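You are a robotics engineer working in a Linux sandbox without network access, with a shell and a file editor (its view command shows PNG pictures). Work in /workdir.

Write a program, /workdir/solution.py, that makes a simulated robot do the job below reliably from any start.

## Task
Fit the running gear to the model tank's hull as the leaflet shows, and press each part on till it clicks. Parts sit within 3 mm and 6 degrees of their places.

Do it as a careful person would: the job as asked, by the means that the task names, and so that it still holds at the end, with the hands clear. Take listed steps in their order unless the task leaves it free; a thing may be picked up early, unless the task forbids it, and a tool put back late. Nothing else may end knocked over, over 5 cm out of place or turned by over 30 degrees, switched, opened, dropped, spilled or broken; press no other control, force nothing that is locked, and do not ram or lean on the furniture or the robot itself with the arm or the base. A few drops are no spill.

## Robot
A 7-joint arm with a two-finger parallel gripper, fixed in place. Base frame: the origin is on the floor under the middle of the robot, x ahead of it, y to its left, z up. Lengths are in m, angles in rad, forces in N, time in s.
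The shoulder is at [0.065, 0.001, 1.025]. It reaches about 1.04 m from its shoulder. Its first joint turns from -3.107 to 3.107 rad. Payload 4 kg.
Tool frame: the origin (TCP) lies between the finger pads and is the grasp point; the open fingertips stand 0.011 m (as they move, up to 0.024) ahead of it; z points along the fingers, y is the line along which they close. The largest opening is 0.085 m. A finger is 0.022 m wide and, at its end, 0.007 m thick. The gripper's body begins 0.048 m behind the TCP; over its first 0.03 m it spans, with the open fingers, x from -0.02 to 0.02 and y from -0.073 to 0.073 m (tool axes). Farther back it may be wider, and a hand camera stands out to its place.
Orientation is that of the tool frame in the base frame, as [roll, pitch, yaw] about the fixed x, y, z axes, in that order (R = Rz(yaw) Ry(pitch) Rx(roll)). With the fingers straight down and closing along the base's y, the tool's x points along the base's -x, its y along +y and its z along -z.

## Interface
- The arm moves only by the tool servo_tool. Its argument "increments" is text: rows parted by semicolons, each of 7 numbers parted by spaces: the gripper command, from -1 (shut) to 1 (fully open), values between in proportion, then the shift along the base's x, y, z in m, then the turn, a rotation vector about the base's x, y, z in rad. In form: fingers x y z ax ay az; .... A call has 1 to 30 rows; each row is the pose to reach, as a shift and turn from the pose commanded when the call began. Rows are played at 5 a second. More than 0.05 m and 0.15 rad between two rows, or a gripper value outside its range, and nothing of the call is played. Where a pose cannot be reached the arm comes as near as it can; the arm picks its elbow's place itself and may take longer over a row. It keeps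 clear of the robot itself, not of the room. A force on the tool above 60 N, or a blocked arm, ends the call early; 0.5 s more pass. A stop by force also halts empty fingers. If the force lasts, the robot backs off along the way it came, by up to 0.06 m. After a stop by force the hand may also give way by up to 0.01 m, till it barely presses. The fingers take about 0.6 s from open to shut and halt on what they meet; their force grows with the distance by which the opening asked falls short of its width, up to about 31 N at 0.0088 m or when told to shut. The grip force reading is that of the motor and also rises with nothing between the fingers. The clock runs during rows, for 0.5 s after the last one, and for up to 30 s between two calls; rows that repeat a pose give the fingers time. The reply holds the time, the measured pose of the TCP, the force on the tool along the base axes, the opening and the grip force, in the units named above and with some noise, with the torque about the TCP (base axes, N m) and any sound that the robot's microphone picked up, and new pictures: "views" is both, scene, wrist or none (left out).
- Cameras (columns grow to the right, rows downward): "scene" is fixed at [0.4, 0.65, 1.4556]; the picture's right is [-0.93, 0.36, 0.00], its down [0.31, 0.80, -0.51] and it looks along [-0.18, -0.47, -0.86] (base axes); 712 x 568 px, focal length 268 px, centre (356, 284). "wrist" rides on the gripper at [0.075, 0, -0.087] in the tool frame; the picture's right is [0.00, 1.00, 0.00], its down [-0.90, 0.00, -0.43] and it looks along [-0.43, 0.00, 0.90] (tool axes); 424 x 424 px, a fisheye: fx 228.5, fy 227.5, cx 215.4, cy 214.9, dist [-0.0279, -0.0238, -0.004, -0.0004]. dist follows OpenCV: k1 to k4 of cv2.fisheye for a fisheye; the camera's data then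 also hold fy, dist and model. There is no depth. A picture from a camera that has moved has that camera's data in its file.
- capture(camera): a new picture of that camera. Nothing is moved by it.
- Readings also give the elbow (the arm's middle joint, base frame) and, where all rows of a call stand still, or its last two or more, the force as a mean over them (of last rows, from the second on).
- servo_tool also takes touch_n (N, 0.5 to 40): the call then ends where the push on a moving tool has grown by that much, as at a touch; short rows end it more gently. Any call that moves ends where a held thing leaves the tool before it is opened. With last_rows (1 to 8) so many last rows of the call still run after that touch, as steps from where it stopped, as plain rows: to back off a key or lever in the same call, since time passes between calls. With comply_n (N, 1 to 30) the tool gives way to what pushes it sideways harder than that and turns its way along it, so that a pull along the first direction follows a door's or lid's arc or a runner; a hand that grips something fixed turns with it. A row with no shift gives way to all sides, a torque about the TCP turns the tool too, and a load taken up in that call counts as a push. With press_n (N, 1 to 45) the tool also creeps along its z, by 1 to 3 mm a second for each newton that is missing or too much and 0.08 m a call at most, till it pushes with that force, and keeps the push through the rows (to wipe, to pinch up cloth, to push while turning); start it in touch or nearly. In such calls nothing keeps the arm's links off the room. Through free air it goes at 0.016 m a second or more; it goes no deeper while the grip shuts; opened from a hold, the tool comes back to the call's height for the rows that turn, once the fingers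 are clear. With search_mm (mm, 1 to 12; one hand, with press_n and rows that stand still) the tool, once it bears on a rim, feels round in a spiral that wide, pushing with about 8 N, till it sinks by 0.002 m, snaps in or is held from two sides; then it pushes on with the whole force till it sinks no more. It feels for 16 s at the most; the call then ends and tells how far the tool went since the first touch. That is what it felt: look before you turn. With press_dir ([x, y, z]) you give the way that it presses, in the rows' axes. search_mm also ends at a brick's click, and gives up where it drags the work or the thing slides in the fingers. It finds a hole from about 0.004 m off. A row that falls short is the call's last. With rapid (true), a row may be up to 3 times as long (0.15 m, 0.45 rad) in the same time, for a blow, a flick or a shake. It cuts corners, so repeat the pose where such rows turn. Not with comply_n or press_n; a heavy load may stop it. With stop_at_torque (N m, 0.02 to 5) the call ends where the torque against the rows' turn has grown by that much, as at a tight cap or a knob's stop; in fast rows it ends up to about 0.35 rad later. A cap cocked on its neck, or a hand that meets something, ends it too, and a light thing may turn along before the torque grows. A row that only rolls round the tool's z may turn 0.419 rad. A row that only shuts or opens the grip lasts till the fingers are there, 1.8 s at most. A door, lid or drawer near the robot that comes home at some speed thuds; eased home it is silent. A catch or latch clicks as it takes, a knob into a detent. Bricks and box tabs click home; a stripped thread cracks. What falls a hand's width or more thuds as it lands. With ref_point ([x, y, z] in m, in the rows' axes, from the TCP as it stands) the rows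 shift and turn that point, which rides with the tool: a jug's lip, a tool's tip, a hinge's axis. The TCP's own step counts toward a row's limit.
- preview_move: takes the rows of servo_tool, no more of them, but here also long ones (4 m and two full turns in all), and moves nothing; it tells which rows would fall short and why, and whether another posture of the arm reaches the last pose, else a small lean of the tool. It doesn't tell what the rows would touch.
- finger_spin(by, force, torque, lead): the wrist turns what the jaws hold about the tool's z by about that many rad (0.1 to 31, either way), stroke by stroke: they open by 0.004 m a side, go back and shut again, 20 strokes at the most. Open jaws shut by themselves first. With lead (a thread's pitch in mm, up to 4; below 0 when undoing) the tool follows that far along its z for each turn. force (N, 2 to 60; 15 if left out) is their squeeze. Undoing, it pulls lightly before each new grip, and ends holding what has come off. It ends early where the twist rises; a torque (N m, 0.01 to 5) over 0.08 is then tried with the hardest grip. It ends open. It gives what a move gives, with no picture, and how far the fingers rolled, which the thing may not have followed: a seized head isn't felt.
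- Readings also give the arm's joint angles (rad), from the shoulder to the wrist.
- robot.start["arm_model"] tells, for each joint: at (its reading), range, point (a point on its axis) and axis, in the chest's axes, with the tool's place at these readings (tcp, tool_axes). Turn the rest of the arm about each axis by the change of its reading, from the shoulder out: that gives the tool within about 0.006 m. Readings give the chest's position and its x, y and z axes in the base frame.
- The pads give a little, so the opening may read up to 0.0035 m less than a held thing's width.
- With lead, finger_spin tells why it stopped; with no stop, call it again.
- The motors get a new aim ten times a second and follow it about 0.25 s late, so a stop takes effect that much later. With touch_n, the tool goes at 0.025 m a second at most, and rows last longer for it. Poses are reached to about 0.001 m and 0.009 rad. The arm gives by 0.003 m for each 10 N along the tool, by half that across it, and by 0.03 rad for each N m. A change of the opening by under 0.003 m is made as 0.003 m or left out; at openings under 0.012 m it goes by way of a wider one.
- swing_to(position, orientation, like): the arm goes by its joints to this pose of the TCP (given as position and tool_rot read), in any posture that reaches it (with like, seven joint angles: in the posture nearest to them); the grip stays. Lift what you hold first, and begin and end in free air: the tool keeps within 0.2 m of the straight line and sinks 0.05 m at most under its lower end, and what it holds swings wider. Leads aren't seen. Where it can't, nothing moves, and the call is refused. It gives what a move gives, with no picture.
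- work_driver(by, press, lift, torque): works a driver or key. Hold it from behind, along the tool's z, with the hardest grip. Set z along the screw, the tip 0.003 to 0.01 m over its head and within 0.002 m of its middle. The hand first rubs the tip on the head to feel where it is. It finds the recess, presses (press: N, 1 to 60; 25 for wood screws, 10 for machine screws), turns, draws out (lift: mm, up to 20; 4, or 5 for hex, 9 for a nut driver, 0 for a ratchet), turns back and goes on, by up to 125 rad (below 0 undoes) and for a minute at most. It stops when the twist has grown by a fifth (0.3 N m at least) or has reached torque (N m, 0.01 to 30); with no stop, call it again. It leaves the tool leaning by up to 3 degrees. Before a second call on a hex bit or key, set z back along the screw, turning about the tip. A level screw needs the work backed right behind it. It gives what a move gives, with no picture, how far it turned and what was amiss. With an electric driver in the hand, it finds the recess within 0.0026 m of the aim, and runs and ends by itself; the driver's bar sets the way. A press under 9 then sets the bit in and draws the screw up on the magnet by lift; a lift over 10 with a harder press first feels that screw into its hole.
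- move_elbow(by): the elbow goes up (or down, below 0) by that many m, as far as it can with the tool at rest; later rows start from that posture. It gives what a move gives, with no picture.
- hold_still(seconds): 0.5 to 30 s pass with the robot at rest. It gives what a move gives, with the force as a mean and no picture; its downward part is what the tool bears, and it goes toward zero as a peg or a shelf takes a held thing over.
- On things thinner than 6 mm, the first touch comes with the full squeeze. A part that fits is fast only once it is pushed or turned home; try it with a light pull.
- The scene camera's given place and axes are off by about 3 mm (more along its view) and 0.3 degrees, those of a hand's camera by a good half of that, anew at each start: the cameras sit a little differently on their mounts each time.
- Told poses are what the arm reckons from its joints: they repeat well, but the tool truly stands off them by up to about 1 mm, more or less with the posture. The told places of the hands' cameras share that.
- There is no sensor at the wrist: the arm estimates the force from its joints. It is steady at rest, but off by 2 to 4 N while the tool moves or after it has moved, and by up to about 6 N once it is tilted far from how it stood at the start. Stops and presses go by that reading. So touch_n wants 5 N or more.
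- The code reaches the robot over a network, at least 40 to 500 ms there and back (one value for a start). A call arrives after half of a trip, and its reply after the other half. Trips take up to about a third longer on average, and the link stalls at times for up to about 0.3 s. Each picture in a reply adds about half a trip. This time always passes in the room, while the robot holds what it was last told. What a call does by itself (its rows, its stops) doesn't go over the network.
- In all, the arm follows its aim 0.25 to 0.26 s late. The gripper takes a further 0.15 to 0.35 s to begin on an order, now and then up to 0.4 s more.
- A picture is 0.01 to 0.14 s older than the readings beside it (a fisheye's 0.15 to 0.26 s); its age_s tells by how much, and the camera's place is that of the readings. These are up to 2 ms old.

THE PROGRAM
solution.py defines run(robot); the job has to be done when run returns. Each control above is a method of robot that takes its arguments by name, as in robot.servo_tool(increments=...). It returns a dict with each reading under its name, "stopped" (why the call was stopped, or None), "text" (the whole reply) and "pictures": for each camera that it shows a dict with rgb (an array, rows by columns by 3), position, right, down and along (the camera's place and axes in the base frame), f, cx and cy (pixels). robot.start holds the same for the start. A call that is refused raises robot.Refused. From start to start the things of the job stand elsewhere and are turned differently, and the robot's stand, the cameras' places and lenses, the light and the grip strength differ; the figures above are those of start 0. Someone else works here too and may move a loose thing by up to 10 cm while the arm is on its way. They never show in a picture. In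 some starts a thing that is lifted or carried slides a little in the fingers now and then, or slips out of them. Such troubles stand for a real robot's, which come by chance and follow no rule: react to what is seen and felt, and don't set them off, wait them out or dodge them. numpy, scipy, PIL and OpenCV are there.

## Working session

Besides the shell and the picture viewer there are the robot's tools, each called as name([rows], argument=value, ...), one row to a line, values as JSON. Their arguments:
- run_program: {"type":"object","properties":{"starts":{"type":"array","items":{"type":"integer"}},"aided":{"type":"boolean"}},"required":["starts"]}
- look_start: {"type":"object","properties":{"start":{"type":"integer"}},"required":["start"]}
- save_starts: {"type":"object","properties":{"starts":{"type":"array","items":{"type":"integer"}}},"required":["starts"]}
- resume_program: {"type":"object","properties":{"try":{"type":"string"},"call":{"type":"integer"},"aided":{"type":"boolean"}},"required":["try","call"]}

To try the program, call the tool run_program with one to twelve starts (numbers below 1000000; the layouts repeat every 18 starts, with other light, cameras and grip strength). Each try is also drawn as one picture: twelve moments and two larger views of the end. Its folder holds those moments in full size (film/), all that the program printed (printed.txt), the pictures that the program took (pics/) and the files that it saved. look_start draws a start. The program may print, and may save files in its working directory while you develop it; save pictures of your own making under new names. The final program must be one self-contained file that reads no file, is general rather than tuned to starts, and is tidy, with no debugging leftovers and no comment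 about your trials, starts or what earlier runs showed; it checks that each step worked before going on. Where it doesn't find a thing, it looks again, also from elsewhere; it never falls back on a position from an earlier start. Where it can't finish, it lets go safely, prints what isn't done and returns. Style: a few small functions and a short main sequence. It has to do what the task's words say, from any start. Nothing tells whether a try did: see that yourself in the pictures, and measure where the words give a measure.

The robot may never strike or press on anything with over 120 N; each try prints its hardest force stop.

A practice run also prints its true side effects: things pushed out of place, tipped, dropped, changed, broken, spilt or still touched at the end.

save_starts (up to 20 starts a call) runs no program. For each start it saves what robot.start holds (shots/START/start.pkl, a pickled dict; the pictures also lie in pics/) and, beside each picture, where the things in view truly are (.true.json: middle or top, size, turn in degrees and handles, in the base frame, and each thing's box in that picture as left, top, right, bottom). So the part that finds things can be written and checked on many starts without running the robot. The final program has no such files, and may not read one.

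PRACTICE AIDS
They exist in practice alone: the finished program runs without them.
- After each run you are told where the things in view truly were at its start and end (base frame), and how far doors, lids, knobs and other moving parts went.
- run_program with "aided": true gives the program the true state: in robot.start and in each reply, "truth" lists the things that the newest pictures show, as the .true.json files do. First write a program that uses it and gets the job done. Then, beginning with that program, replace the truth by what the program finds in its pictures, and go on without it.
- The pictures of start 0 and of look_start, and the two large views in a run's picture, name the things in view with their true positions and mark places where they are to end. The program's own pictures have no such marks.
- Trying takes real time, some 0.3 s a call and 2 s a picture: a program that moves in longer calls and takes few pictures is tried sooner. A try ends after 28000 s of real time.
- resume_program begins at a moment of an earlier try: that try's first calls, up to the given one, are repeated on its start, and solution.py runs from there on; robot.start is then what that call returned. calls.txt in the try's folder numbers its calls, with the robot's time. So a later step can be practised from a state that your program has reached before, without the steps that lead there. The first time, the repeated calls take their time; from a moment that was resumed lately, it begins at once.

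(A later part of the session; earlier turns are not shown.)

View /workdir/v/a.png

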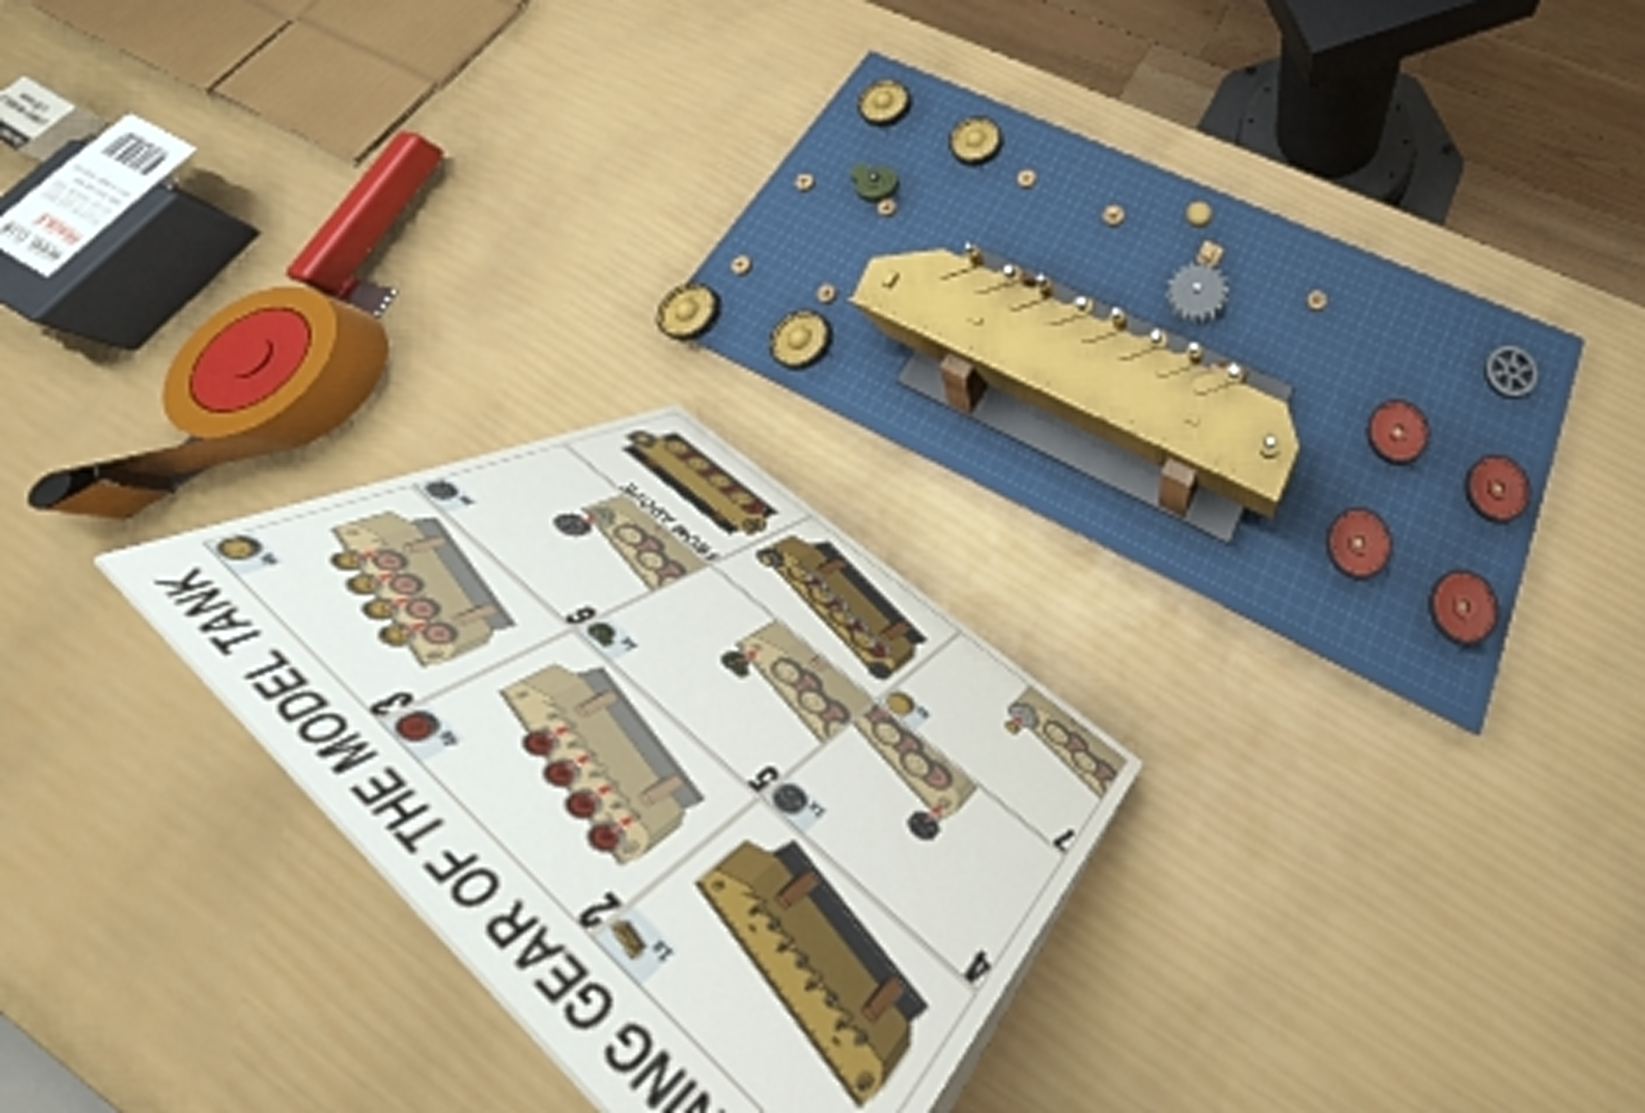

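View /workdir/v/m0.png

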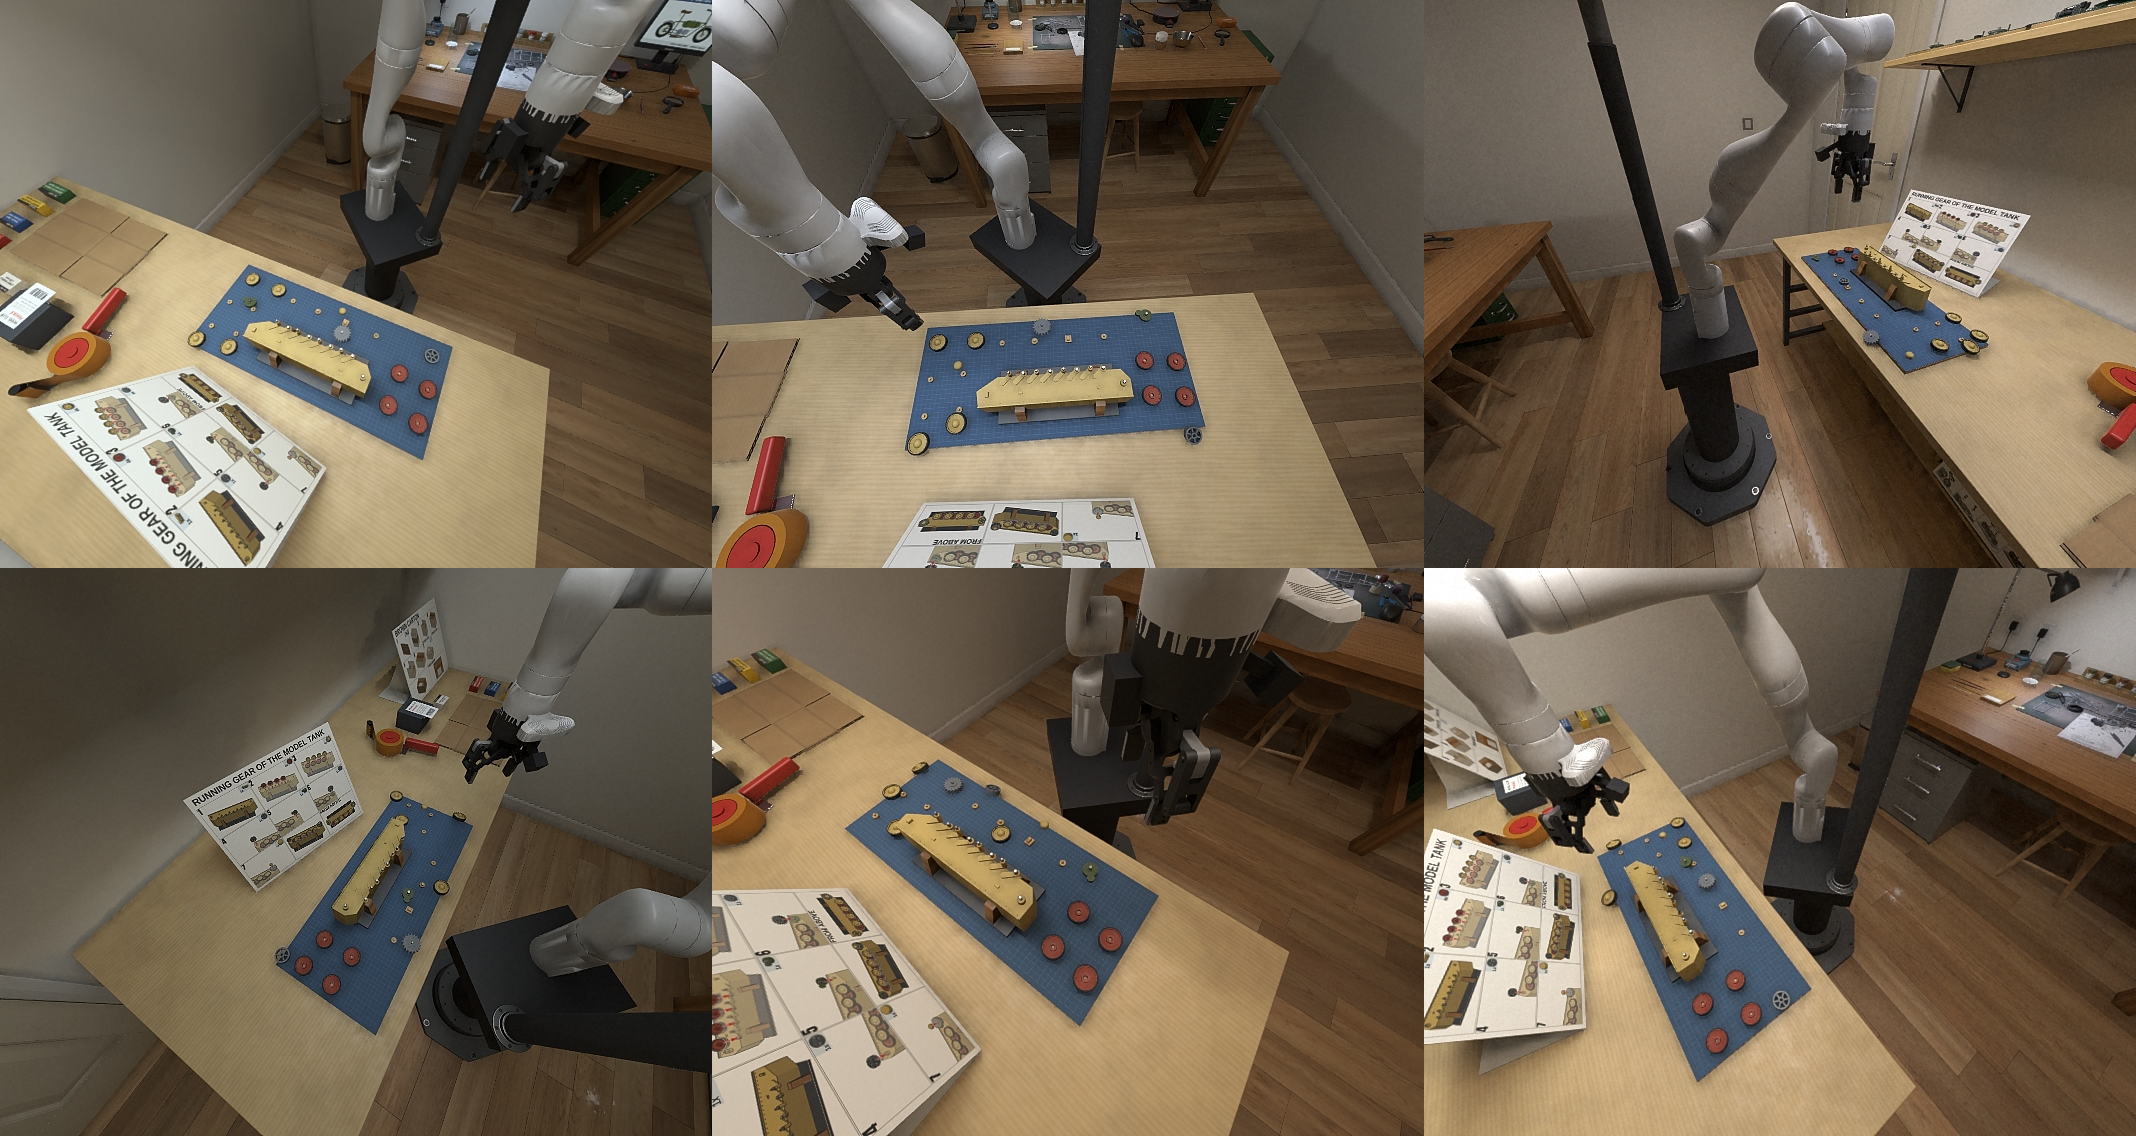

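View /workdir/v/m1.png

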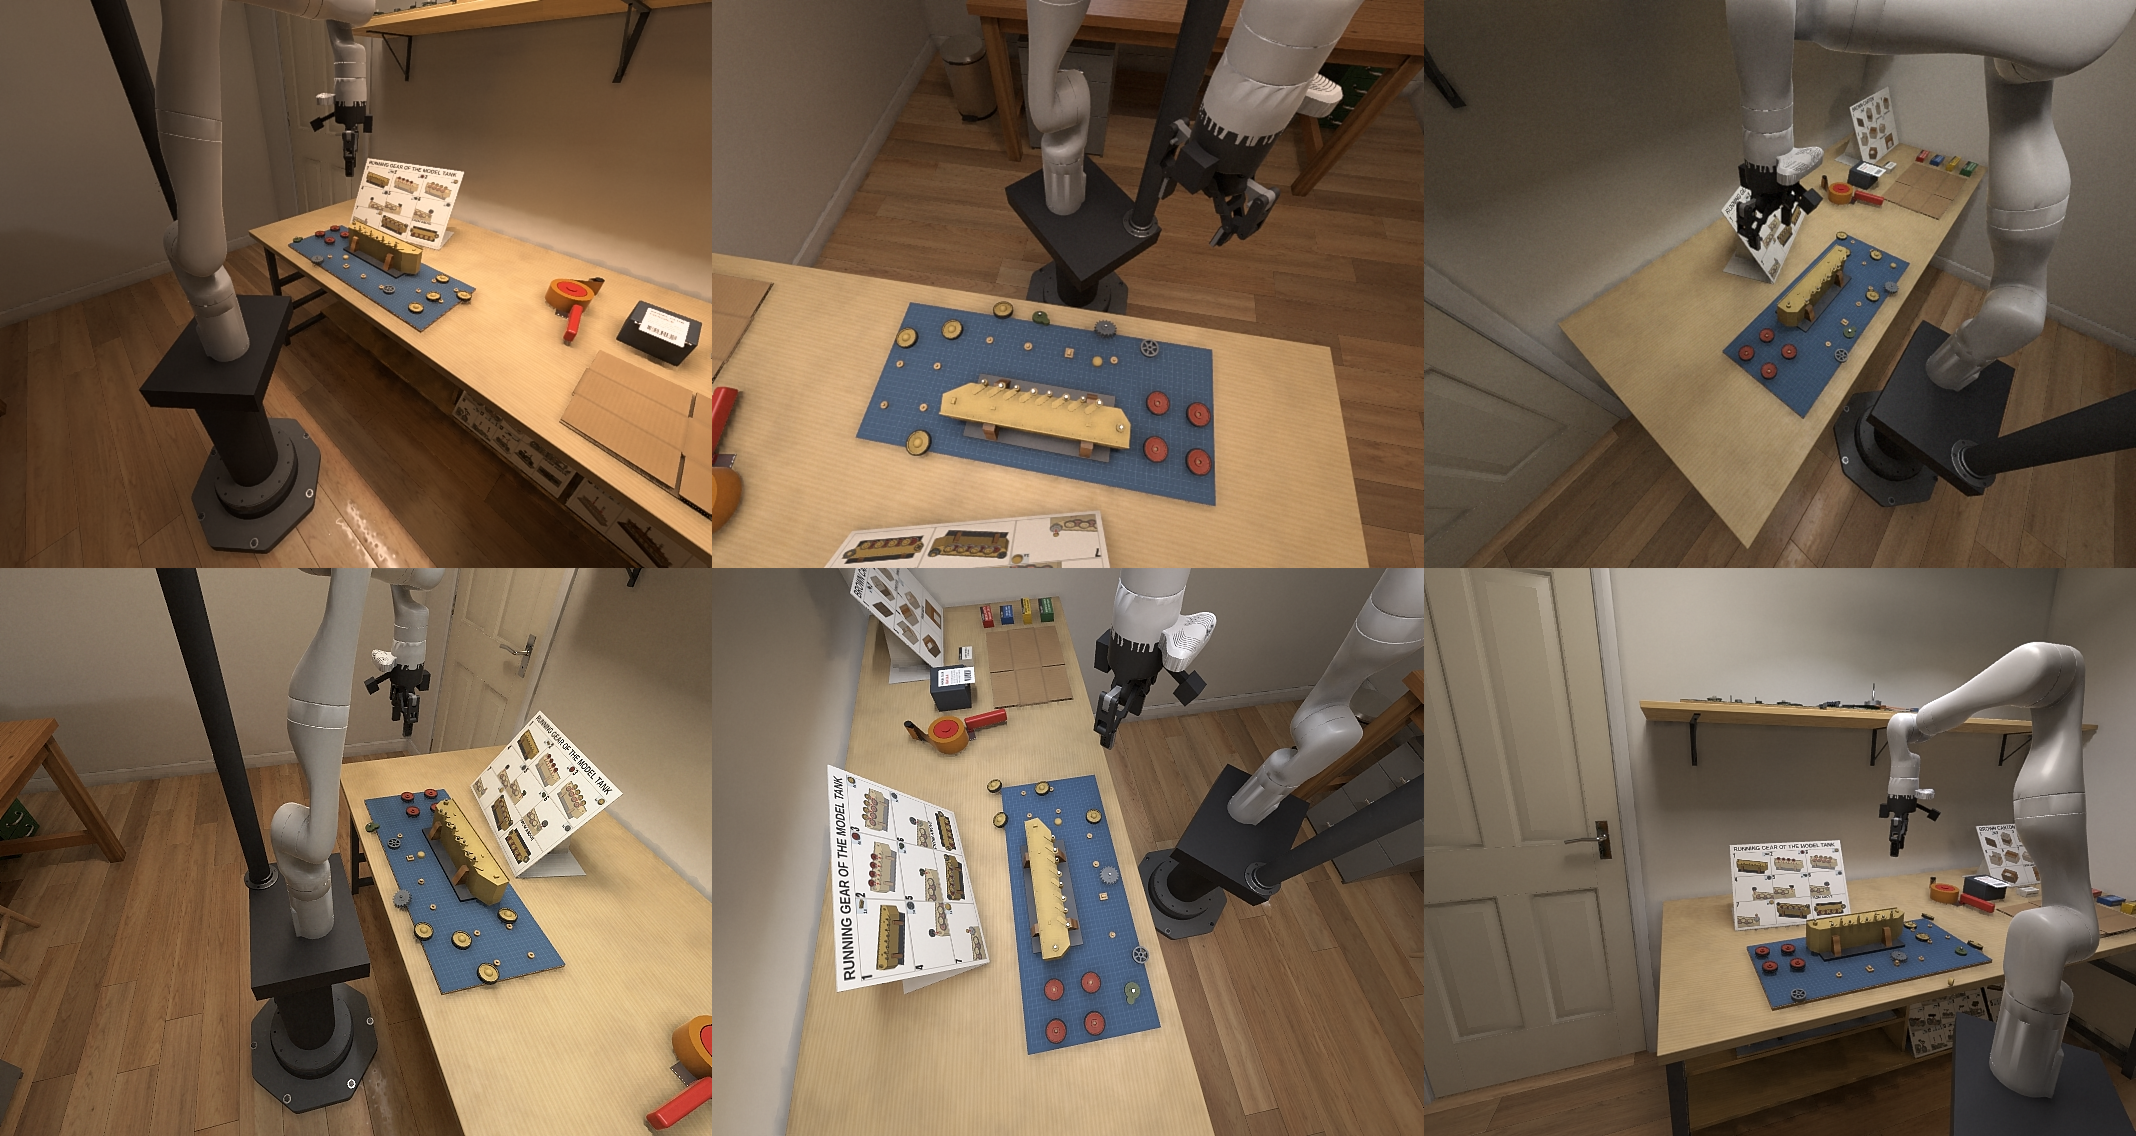

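View /workdir/v/m2.png

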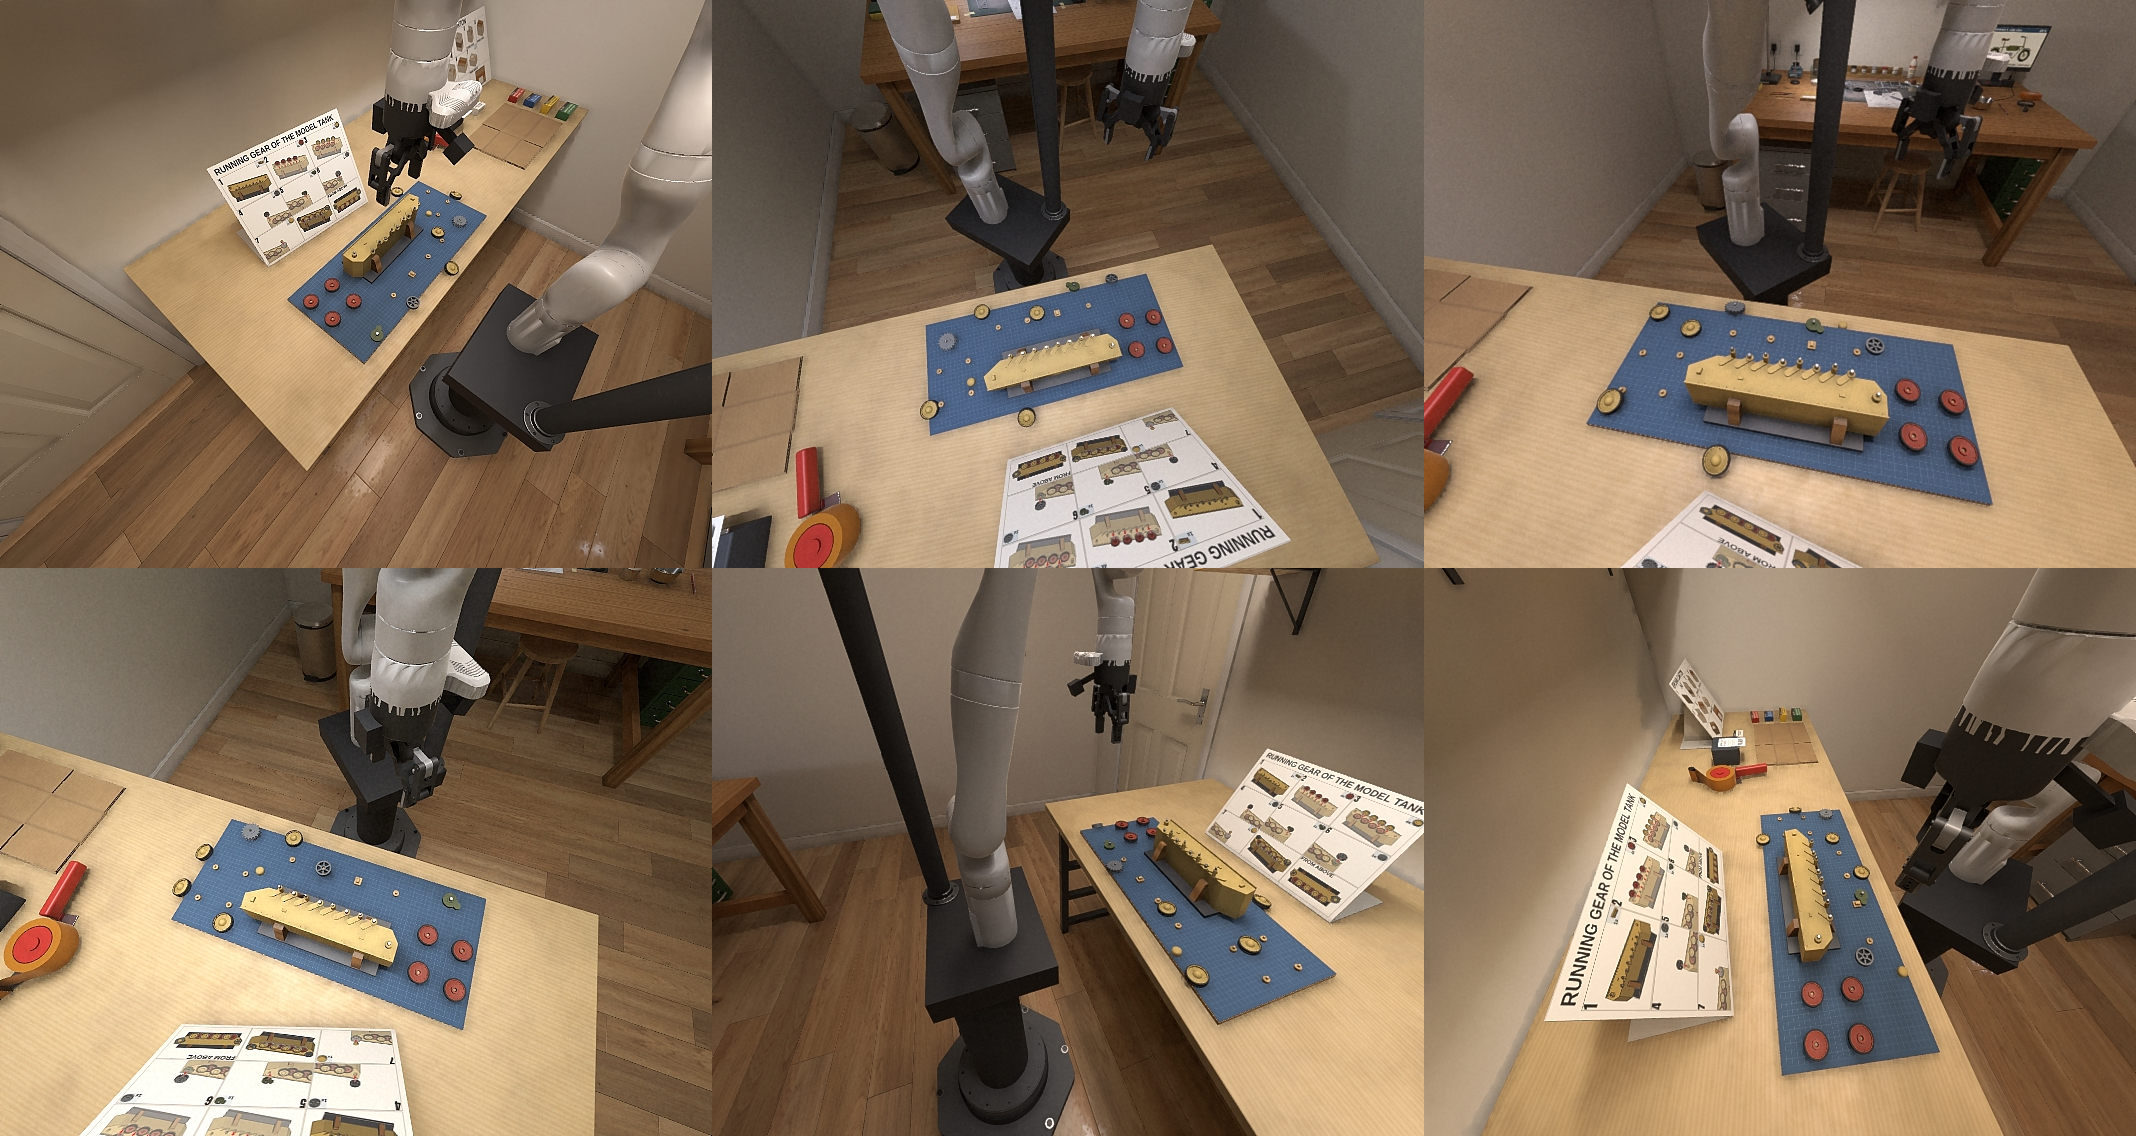

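look_start(start=8)

```text
clock: 0.0
position: [0.4907, 0.1879, 1.118]
tool_rot: [-3.14, -0.002, -3.14]
ft_force: [0.0, 0.0, 0.0]
torque: [0.0, 0.0, 0.0]
width: 0.0852
gripper_force: 0.1
joint angles: [0.019, 0.459, -0.689, 1.134, 0.288, 1.642, 2.506]
elbow: [0.2429, -0.003, 1.404]
chest position: [-0.0002, 0.0, 1.0247]
chest axes: [[1.0, 0.0004, 0.0], [-0.0004, 1.0, 0.0], [0.0, 0.0, 1.0]]
pictures: runs/002_start8/pics/000_scene.png, runs/002_start8/pics/000_wrist.png
```

```bash
cd /workdir; mkdir -p dev; cat > dev/lib0.py <<'EOF'
import pickle, time
import numpy as np, cv2
from scipy.spatial.transform import Rotation as Rot
A=np.array
def unit(v): v=A(v,float); return v/np.linalg.norm(v)
def rv(v): return Rot.from_rotvec(v).as_matrix()
def Rz(a): return rv([0,0,a])
DOWN=np.diag([-1.,1,-1])
CAM=A([0.075,0,-0.087])
class Arm:
    def __init__(s,robot):
        s.r=robot; s.last=robot.start; s.g=1.0; s.n=0
    @property
    def p(s): return A(s.last['position'])
    @property
    def R(s): return Rot.from_euler('xyz',s.last['tool_rot']).as_matrix()
    def rows(s,rows,**k):
        s.last=s.r.servo_tool(increments=';'.join(' '.join('%.5f'%x for x in r) for r in rows),**k)
        if s.last['stopped']: print('STOPPED',s.last['stopped'])
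        return s.last
    def go(s,p,R=None,g=None,step=0.045,hold=0,**k):
        if g is not None: s.g=g
        d=A(p)-s.p; w=np.zeros(3) if R is None else Rot.from_matrix(R@s.R.T).as_rotvec()
        n=int(max(1,np.ceil(np.linalg.norm(d)/step),np.ceil(np.linalg.norm(w)/0.14)))
        if n+hold>30:
            s.rows([[s.g,*(d*i/n),*(w*i/n)] for i in range(1,25)])
            return s.go(p,R,g,step,hold,**k)
        return s.rows([[s.g,*(d*min(i,n)/n),*(w*min(i,n)/n)] for i in range(1,n+1+hold)],**k)
    def snap(s,tag,cam='wrist'):
        r=s.r.capture(camera=cam)
        pic=dict(r['pictures'][cam]); pic['tcp']=s.p; pic['R']=s.R; pic['truth']=r.get('truth'); pic['width']=s.last['width']
        pic['reply']={k:v for k,v in r.items() if k not in('pictures','truth')}
        pickle.dump(pic,open('%03d_%s.pkl'%(s.n,tag),'wb')); s.n+=1
        return pic
EOF
cat > dev/e1.py <<'EOF'
def run(robot):
    a=Arm(robot)
    print(robot.start.get('truth'))
    print([x for x in dir(robot) if not x.startswith('_')])
    L=A([0.723,0.211,0.873]); yaw=np.radians(-99+90)
    B=Rz(yaw)
    a.go([0.45,0.2,1.08],B@DOWN)
    print(a.last['text'])
    for pitch in (0.9,):
        R=B@rv([0,-pitch,0])@DOWN
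        for (v,dz,dx) in ((0.14,0.13,-0.12),(0,0.13,-0.12),(-0.14,0.13,-0.12),(-0.14,0.07,-0.15),(0,0.07,-0.15),(0.14,0.07,-0.15)):
            c=L+B@A([dx-0.03,v,dz+0.03])
            a.go(c-R@CAM,R,hold=1); print(a.last['text']); a.snap('leaf')
    a.go([0.5,0.2,1.05],DOWN)
    H=A([0.471,0.1,0.867])
    for v in (0.14,0.05,-0.05,-0.14):
        a.go(H+[0.05,v,0.04],DOWN,hold=1); a.snap('hull')
    print(a.last['text'])
    a.go(H+[0.05,-0.14,0.03],DOWN,hold=1); a.snap('hull')
    for v in (-0.14,-0.05,0.05,0.14):
        a.go(H+[-0.01,v,0.03],DOWN,hold=1); a.snap('hull')
    a.go(H+[0.05,0,0.15],DOWN,hold=1); a.snap('hull')
    for t in robot.start['truth']:
        if t['name'] in('drive sprocket','final drive housing','idler wheel','sprocket hub cover') or t['centre'][1]<-0.2 or t['centre'][1]>0.39:
            c=A(t['centre'])
            a.go([c[0],c[1],0.95],DOWN)
            a.go(c+[0.02,0,0.04],DOWN,hold=1); a.snap(t['name'].replace(' ','_'))
            a.go([c[0],c[1],0.95],DOWN)
EOF
cat dev/lib0.py dev/e1.py > solution.py
```

```text
(no output)
```

run_program(starts=[9], aided=true)

```text
start 9: the program ran to its end; ended at 76 s after 62 calls; force stops 0; side effects: none; picture: runs/003_start9/film.png
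truly, at the start (base frame, m): inner road wheel middle [0.493, 0.32, 0.763], turned -90.0 degrees; outer road wheel middle [0.502, -0.094, 0.763], turned -178.0 degrees; inner road wheel middle [0.501, 0.396, 0.763], turned -90.0 degrees; outer road wheel middle [0.391, -0.214, 0.759], turned 55.0 degrees; inner road wheel middle [0.413, 0.32, 0.763], turned -90.0 degrees; outer road wheel middle [0.371, -0.129, 0.759], turned 144.0 degrees; inner road wheel middle [0.421, 0.396, 0.763], turned -90.0 degrees; outer road wheel middle [0.297, -0.089, 0.759], turned -31.0 degrees; idler wheel middle [0.316, 0.201, 0.757], turned -22.0 degrees; final drive housing middle [0.274, 0.29, 0.757], turned 171.0 degrees; drive sprocket middle [0.278, 0.011, 0.758], turned 117.0 degrees; sprocket hub cover middle [0.376, 0.143, 0.757], turned -104.0 degrees; tank hull middle [0.471, 0.1, 0.809], turned -90.0 degrees; tank project board middle [0.425, 0.1, 0.752], turned -90.0 degrees; tank leaflet middle [0.723, 0.211, 0.873], turned -99.0 degrees
truly, at the end (base frame, m): inner road wheel middle [0.493, 0.32, 0.763], turned -90.0 degrees; outer road wheel middle [0.502, -0.094, 0.763], turned -178.0 degrees; inner road wheel middle [0.501, 0.396, 0.763], turned -90.0 degrees; outer road wheel middle [0.391, -0.214, 0.759], turned 55.0 degrees; inner road wheel middle [0.413, 0.32, 0.763], turned -90.0 degrees; outer road wheel middle [0.371, -0.129, 0.759], turned 144.0 degrees; inner road wheel middle [0.421, 0.396, 0.763], turned -90.0 degrees; outer road wheel middle [0.297, -0.089, 0.759], turned -31.0 degrees; idler wheel middle [0.316, 0.201, 0.757], turned -22.0 degrees; final drive housing middle [0.274, 0.29, 0.757], turned 171.0 degrees; drive sprocket middle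 [0.278, 0.011, 0.758], turned 117.0 degrees; sprocket hub cover middle [0.376, 0.143, 0.757], turned -104.0 degrees; tank hull middle [0.471, 0.1, 0.809], turned -90.0 degrees; tank project board middle [0.425, 0.1, 0.752], turned -90.0 degrees; tank leaflet middle [0.723, 0.211, 0.873], turned -99.0 degrees
truly, parts that move: brown carton left wall turns from 90 (shut) to 0 (open) degrees: 2 at the start, 2 to 2 on the way, 2 at the end
4]
ft_force: [-2.0, -0.7, 0.7]
torque: [0.06, -0.13, 0.31]
width: 0.0853
gripper_force: 0.1
joint angles: [0.962, 0.529, 0.581, 1.655, 0.723, 0.389, 1.847]
elbow: [0.189, 0.173, 1.386]
joints allow a turn about the tool's z of: [6.283, -1.396]
chest position: [0.0001, -0.0002, 1.0249]
chest axes: [[1.0, 0.0, 0.0], [0.0, 1.0, 0.0], [0.0, 0.0, 1.0]]
clock: 8.7
position: [0.6659, 0.0779, 1.0386]
tool_rot: [-3.133, 0.894, 2.988]
ft_force: [-2.5, -2.1, 1.1]
torque: [0.17, -0.26, 0.39]
width: 0.0853
gripper_force: 0.2
joint angles: [0.794, 0.367, 0.648, 1.909, 0.869, 0.159, 1.897]
elbow: [0.1731, 0.106, 1.416]
joints allow a turn about the tool's z of: [6.283, -1.571]
chest position: [0.0001, -0.0002, 1.0249]
chest axes: [[1.0, -0.0001, 0.0], [0.0001, 1.0, 0.0], [0.0, 0.0, 1.0]]
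clock: 10.1
position: [0.6368, 0.0835, 0.9773]
tool_rot: [3.134, 0.902, 2.981]
ft_force: [-1.8, -0.1, 1.0]
torque: [-0.02, -0.1, 0.23]
width: 0.0853
gripper_force: 0.0
joint angles: [1.098, 0.576, 1.079, 2.096, 0.789, -0.18, 1.815]
elbow: [0.174, 0.204, 1.375]
joints allow a turn about the tool's z of: [6.283, -1.92]
chest position: [0.0001, -0.0002, 1.0249]
chest axes: [[1.0, 0.0, 0.0], [0.0, 1.0, 0.0], [0.0, 0.0, 1.0]]
clock: 12.0
position: [0.6587, 0.2215, 0.9774]
tool_rot: [-3.133, 0.902, 2.993]
ft_force: [-2.2, -1.6, -0.2]
torque: [-0.02, -0.28, 0.3]
width: 0.0853
gripper_force: 0.1
joint angles: [1.166, 0.649, 0.827, 1.813, 0.714, 0.195, 1.705]
elbow: [0.1681, 0.2341, 1.3568]
joints allow a turn about the tool's z of: [6.283, -1.745]
chest position: [0.0001, -0.0002, 1.0249]
chest axes: [[1.0, 0.0, 0.0], [0.0, 1.0, 0.0], [0.0, 0.0, 1.0]]
clock: 14.5
position: [0.68, 0.3592, 0.978]
tool_rot: [3.14, 0.9, 2.983]
ft_force: [-2.3, -1.2, 1.4]
torque: [0.1, 0.06, 0.39]
width: 0.0853
gripper_force: 0.0
joint angles: [1.141, 0.792, 0.616, 1.407, 0.565, 0.536, 1.758]
elbow: [0.192, 0.2719, 1.3172]
joints allow a turn about the tool's z of: [5.934, -1.571]
chest position: [0.0001, -0.0002, 1.0249]
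chest axes: [[1.0, 0.0, 0.0], [0.0, 1.0, 0.0], [0.0, 0.0, 1.0]]
clock: 23.4
position: [0.5212, -0.0394, 0.9065]
tool_rot: [-3.14, 0.002, -3.14]
ft_force: [-0.7, -0.7, -1.1]
torque: [0.09, -0.14, 0.08]
width: 0.0853
gripper_force: 0.1
joint angles: [-0.375, 0.548, -0.436, 1.656, 0.267, 0.995, 2.991]
elbow: [0.2602, -0.085, 1.3849]
joints allow a turn about the tool's z of: [6.283, -0.873]
chest position: [0.0001, -0.0002, 1.0249]
chest axes: [[1.0, -0.0001, 0.0], [0.0001, 1.0, 0.0], [0.0, 0.0, 1.0]]
```

```bash
cd /workdir; ls runs/003_start9 runs/003_start9/*/; head -c 5000 runs/003_start9/printed.txt | tail -c 2500; head -20 runs/003_start9/calls.txt | cut -c1-200
cat > dev/mont.py <<'EOF'
import sys,cv2,numpy as np,pickle
def load(f):
    if f.endswith('.pkl'): return pickle.load(open(f,'rb'))['rgb'][...,::-1].copy()
    return cv2.imread(f)
def mont(ims,out,cols=3,s=1.5):
    ims=[cv2.resize(i,None,fx=s,fy=s,interpolation=cv2.INTER_CUBIC) if s!=1 else i for i in ims]
    h=max(i.shape[0] for i in ims); w=max(i.shape[1] for i in ims)
    ims=[cv2.copyMakeBorder(i,0,h-i.shape[0],0,w-i.shape[1],cv2.BORDER_CONSTANT) for i in ims]
    while len(ims)%cols: ims.append(np.zeros_like(ims[0]))
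    cv2.imwrite(out,np.vstack([np.hstack(ims[i:i+cols]) for i in range(0,len(ims),cols)]))
if __name__=='__main__':
    mont([load(f) for f in sys.argv[4:]],sys.argv[1],int(sys.argv[2]),float(sys.argv[3]))
EOF
```

```text
runs/003_start9:
000_leaf.pkl
001_leaf.pkl
002_leaf.pkl
003_leaf.pkl
004_leaf.pkl
005_leaf.pkl
006_hull.pkl
007_hull.pkl
008_hull.pkl
009_hull.pkl
010_hull.pkl
011_hull.pkl
012_hull.pkl
013_hull.pkl
014_hull.pkl
015_hull.pkl
016_inner_road_wheel.pkl
017_outer_road_wheel.pkl
018_inner_road_wheel.pkl
019_idler_wheel.pkl
020_final_drive_housing.pkl
021_drive_sprocket.pkl
022_sprocket_hub_cover.pkl
calls.txt
film
film.png
pics
printed.txt
solution.py

runs/003_start9/film/:
00_0s.png
01_7s.png
02_12s.png
03_23s.png
04_29s.png
05_36s.png
06_44s.png
07_51s.png
08_58s.png
09_69s.png
10_76s.png
11_76s.png

runs/003_start9/pics/:
000_scene.json
000_scene.png
000_wrist.json
000_wrist.png
003_wrist.json
003_wrist.png
006_wrist.json
006_wrist.png
008_wrist.json
008_wrist.png
010_wrist.json
010_wrist.png
013_wrist.json
013_wrist.png
015_wrist.json
015_wrist.png
019_wrist.json
019_wrist.png
021_wrist.json
021_wrist.png
023_wrist.json
023_wrist.png
026_wrist.json
026_wrist.png
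028_wrist.json
028_wrist.png
030_wrist.json
030_wrist.png
032_wrist.json
032_wrist.png
035_wrist.json
035_wrist.png
037_wrist.json
037_wrist.png
039_wrist.json
039_wrist.png
043_wrist.json
043_wrist.png
048_wrist.json
048_wrist.png
053_wrist.json
053_wrist.png
058_wrist.json
058_wrist.png
063_wrist.json
063_wrist.png
068_wrist.json
068_wrist.png
072_wrist.json
072_wrist.png
]
joints allow a turn about the tool's z of: [6.283, -0.524]
chest position: [0.0001, -0.0002, 1.0249]
chest axes: [[1.0, -0.0001, 0.0], [0.0001, 1.0, 0.0], [0.0, 0.0, 1.0]]
clock: 4.5
position: [0.7107, 0.3544, 1.0374]
tool_rot: [3.136, 0.9, 2.974]
ft_force: [-2.9, -2.1, 0.9]
torque: [0.27, -0.11, 0.52]
width: 0.0853
gripper_force: 0.0
joint angles: [0.991, 0.737, 0.45, 1.236, 0.599, 0.695, 1.871]
elbow: [0.2209, 0.2351, 1.3347]
joints allow a turn about the tool's z of: [5.934, -1.396]
chest position: [0.0001, -0.0002, 1.0249]
chest axes: [[1.0, 0.0, 0.0], [0.0, 1.0, 0.0], [0.0, 0.0, 1.0]]
clock: 7.0
position: [0.6887, 0.2174, 1.0374]
tool_rot: [3.138, 0.901, 2.984]
ft_force: [-2.0, -0.7, 0.7]
torque: [0.06, -0.13, 0.31]
width: 0.0853
gripper_force: 0.1
joint angles: [0.962, 0.529, 0.581, 1.655, 0.723, 0.389, 1.847]
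elbow: [0.189, 0.173, 1.386]
joints allow a turn about the tool's z of: [6.283, -1.396]
chest position: [0.0001, -0.0002, 1.0249]
chest axes: [[1.0, 0.0, 0.0], [0.0, 1.0, 0.0], [0.0, 0.0, 1.0]]
clock: 8.7
position: [0.6659, 0.0779, 1.0386]
tool_rot: [-3.133, 0.894, 2.988]
ft_force: [-2.5, -2.1, 1.1]
torque: [0.17, -0.26, 0.39]
width: 0.0853
gripper_force: 0.2
joint angles: [0.794, 0.367, 0.648, 1.909, 0.869, 0.159, 1.897]
elbow: [0.1731, 0.106, 1.416]
joints allow a turn about the tool's z of: [6.283, -1.571]
chest position: [0.0001, -0.0002, 1.0249]
chest axes: [[1.0, -0.0001, 0.0], [0.0001, 1.0, 0.0], [0.0, 0.0, 1.0]]
clock: 10.1
position: [0.6368, 0.0835, 0.9773]
tool_rot: [3.134, 0.902, 2.981]
ft_force: [-1.8, -0.1, 1.0]
torque: [-0.02, -0.1, 0.23]
width: 0.0853
gripper_force: 0.0
joint angles: [1.098, 0.576, 1.079, 2.096, 0.789, -0.18, 1.815]
elbow: [0.174, 0.204, 1.375]
joints allow a turn about the tool's z of: [6.283, -1.92]
chest position: [0.0001, -0.0002, 1.0249]
chest axes: [[1.0, 0.0, 0.0], [0.0, 1.0, 0.0], [0.0, 0.0, 1.0]]
clock: 12.0
position: [0.6587, 0.2215, 0.9774]
tool_rot: [-3.133, 0.902, 2.993]
ft_force: [-2.2, -1.6, -0.2]
torque: [-0.02, -0.28, 0.3]
width: 0.0853
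gripper_force: 0.1
joint angles: [1.166, 0.649, 0.827, 1.813, 0.714, 0.195, 1.705]
elbow: [0.1681, 0.2341, 1.3568]
joints allow a turn about the tool's z of: [6.283, -1.745]
chest position: [0.0001, -0.0002, 1.0249]
chest axes: [[1.0, 0.0, 0.0], [0.0, 1.0, 0.0], [0.0, 0.0, 1.0]]
clock: 14.5
position: [0.68, 0.3592, 0.978]
tool_rot: [3.14, 0.9, 2.983]
ft_force: [-2.3, -1.2, 1.4]
torque: [0.1, 0.06, 0.39]
width: 0.0853
gripper_force: 0.0
joint angles: [1.141, 0.791 1.5 s servo_tool
2 4.5 s servo_tool
3 4.6 s capture
4 7.0 s servo_tool
5 7.0 s capture
6 8.7 s servo_tool
7 8.8 s capture
8 10.1 s servo_tool
9 10.2 s capture
10 12.0 s servo_tool
11 12.1 s capture
12 14.5 s servo_tool
13 14.6 s capture
14 16.6 s servo_tool
15 18.2 s servo_tool
16 18.3 s capture
17 20.3 s servo_tool
18 20.4 s capture
19 22.0 s servo_tool
20 22.1 s capture
```

View /workdir/runs/003_start9/film.png

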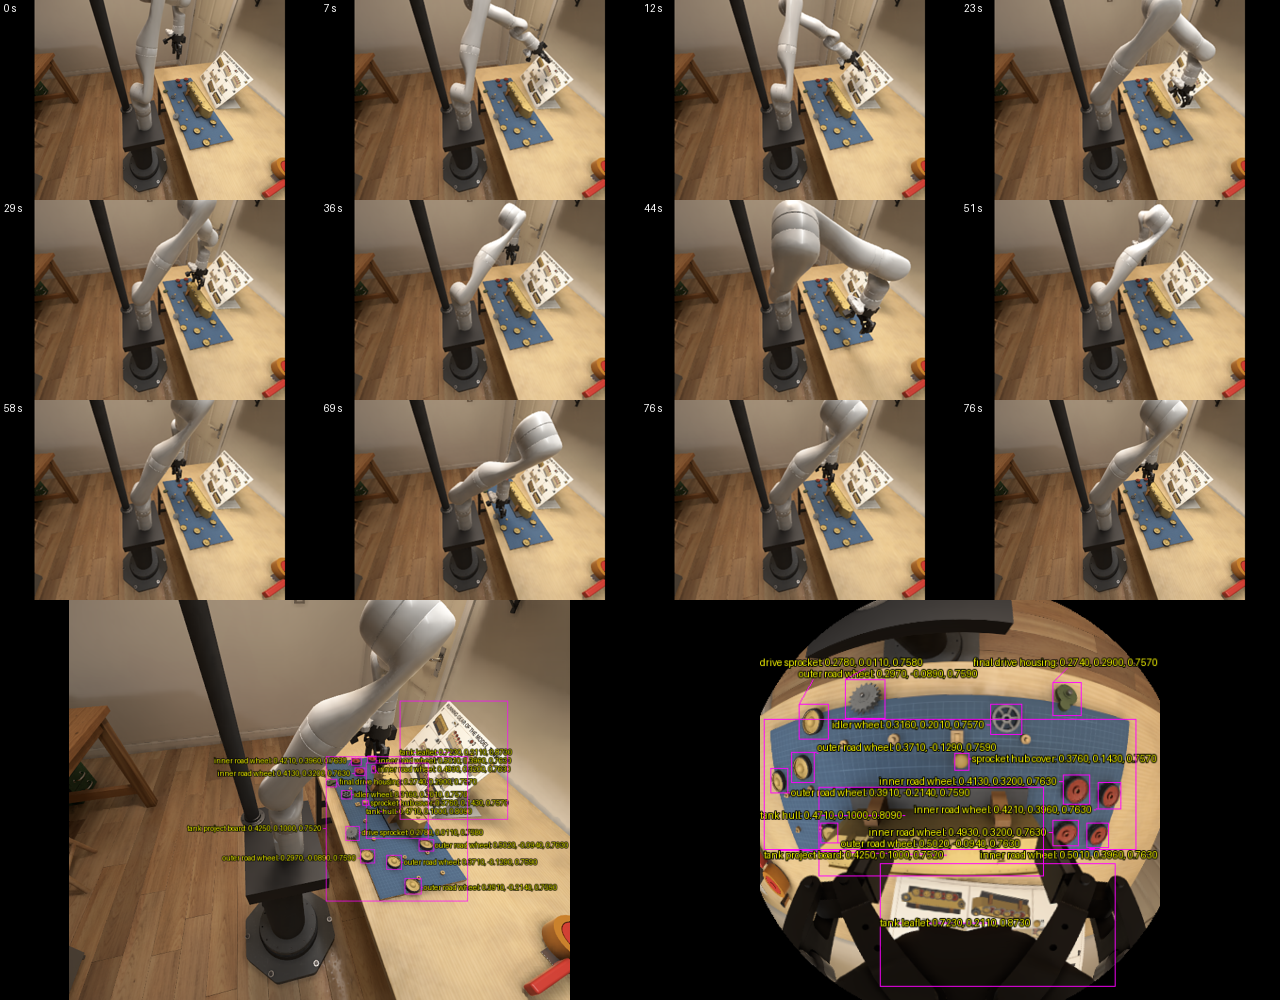

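```bash
cd /workdir; python3 -c "
import sys;sys.path.insert(0,'dev')
from mont import *
import glob
fs=sorted(glob.glob('runs/003_start9/*.pkl'))
ims=[load(f)[::-1,::-1].copy() for f in fs[:3]+fs[5:2:-1]]
mont(ims,'v/a.png',3,1.6)
mont([load(f) for f in fs[6:10]+fs[11:16]],'v/b.png',3,1.5)
mont([load(f)[120:320,115:315] for f in fs[17:]],'v/c.png',3,3)
"
```

```text
(no output)
```

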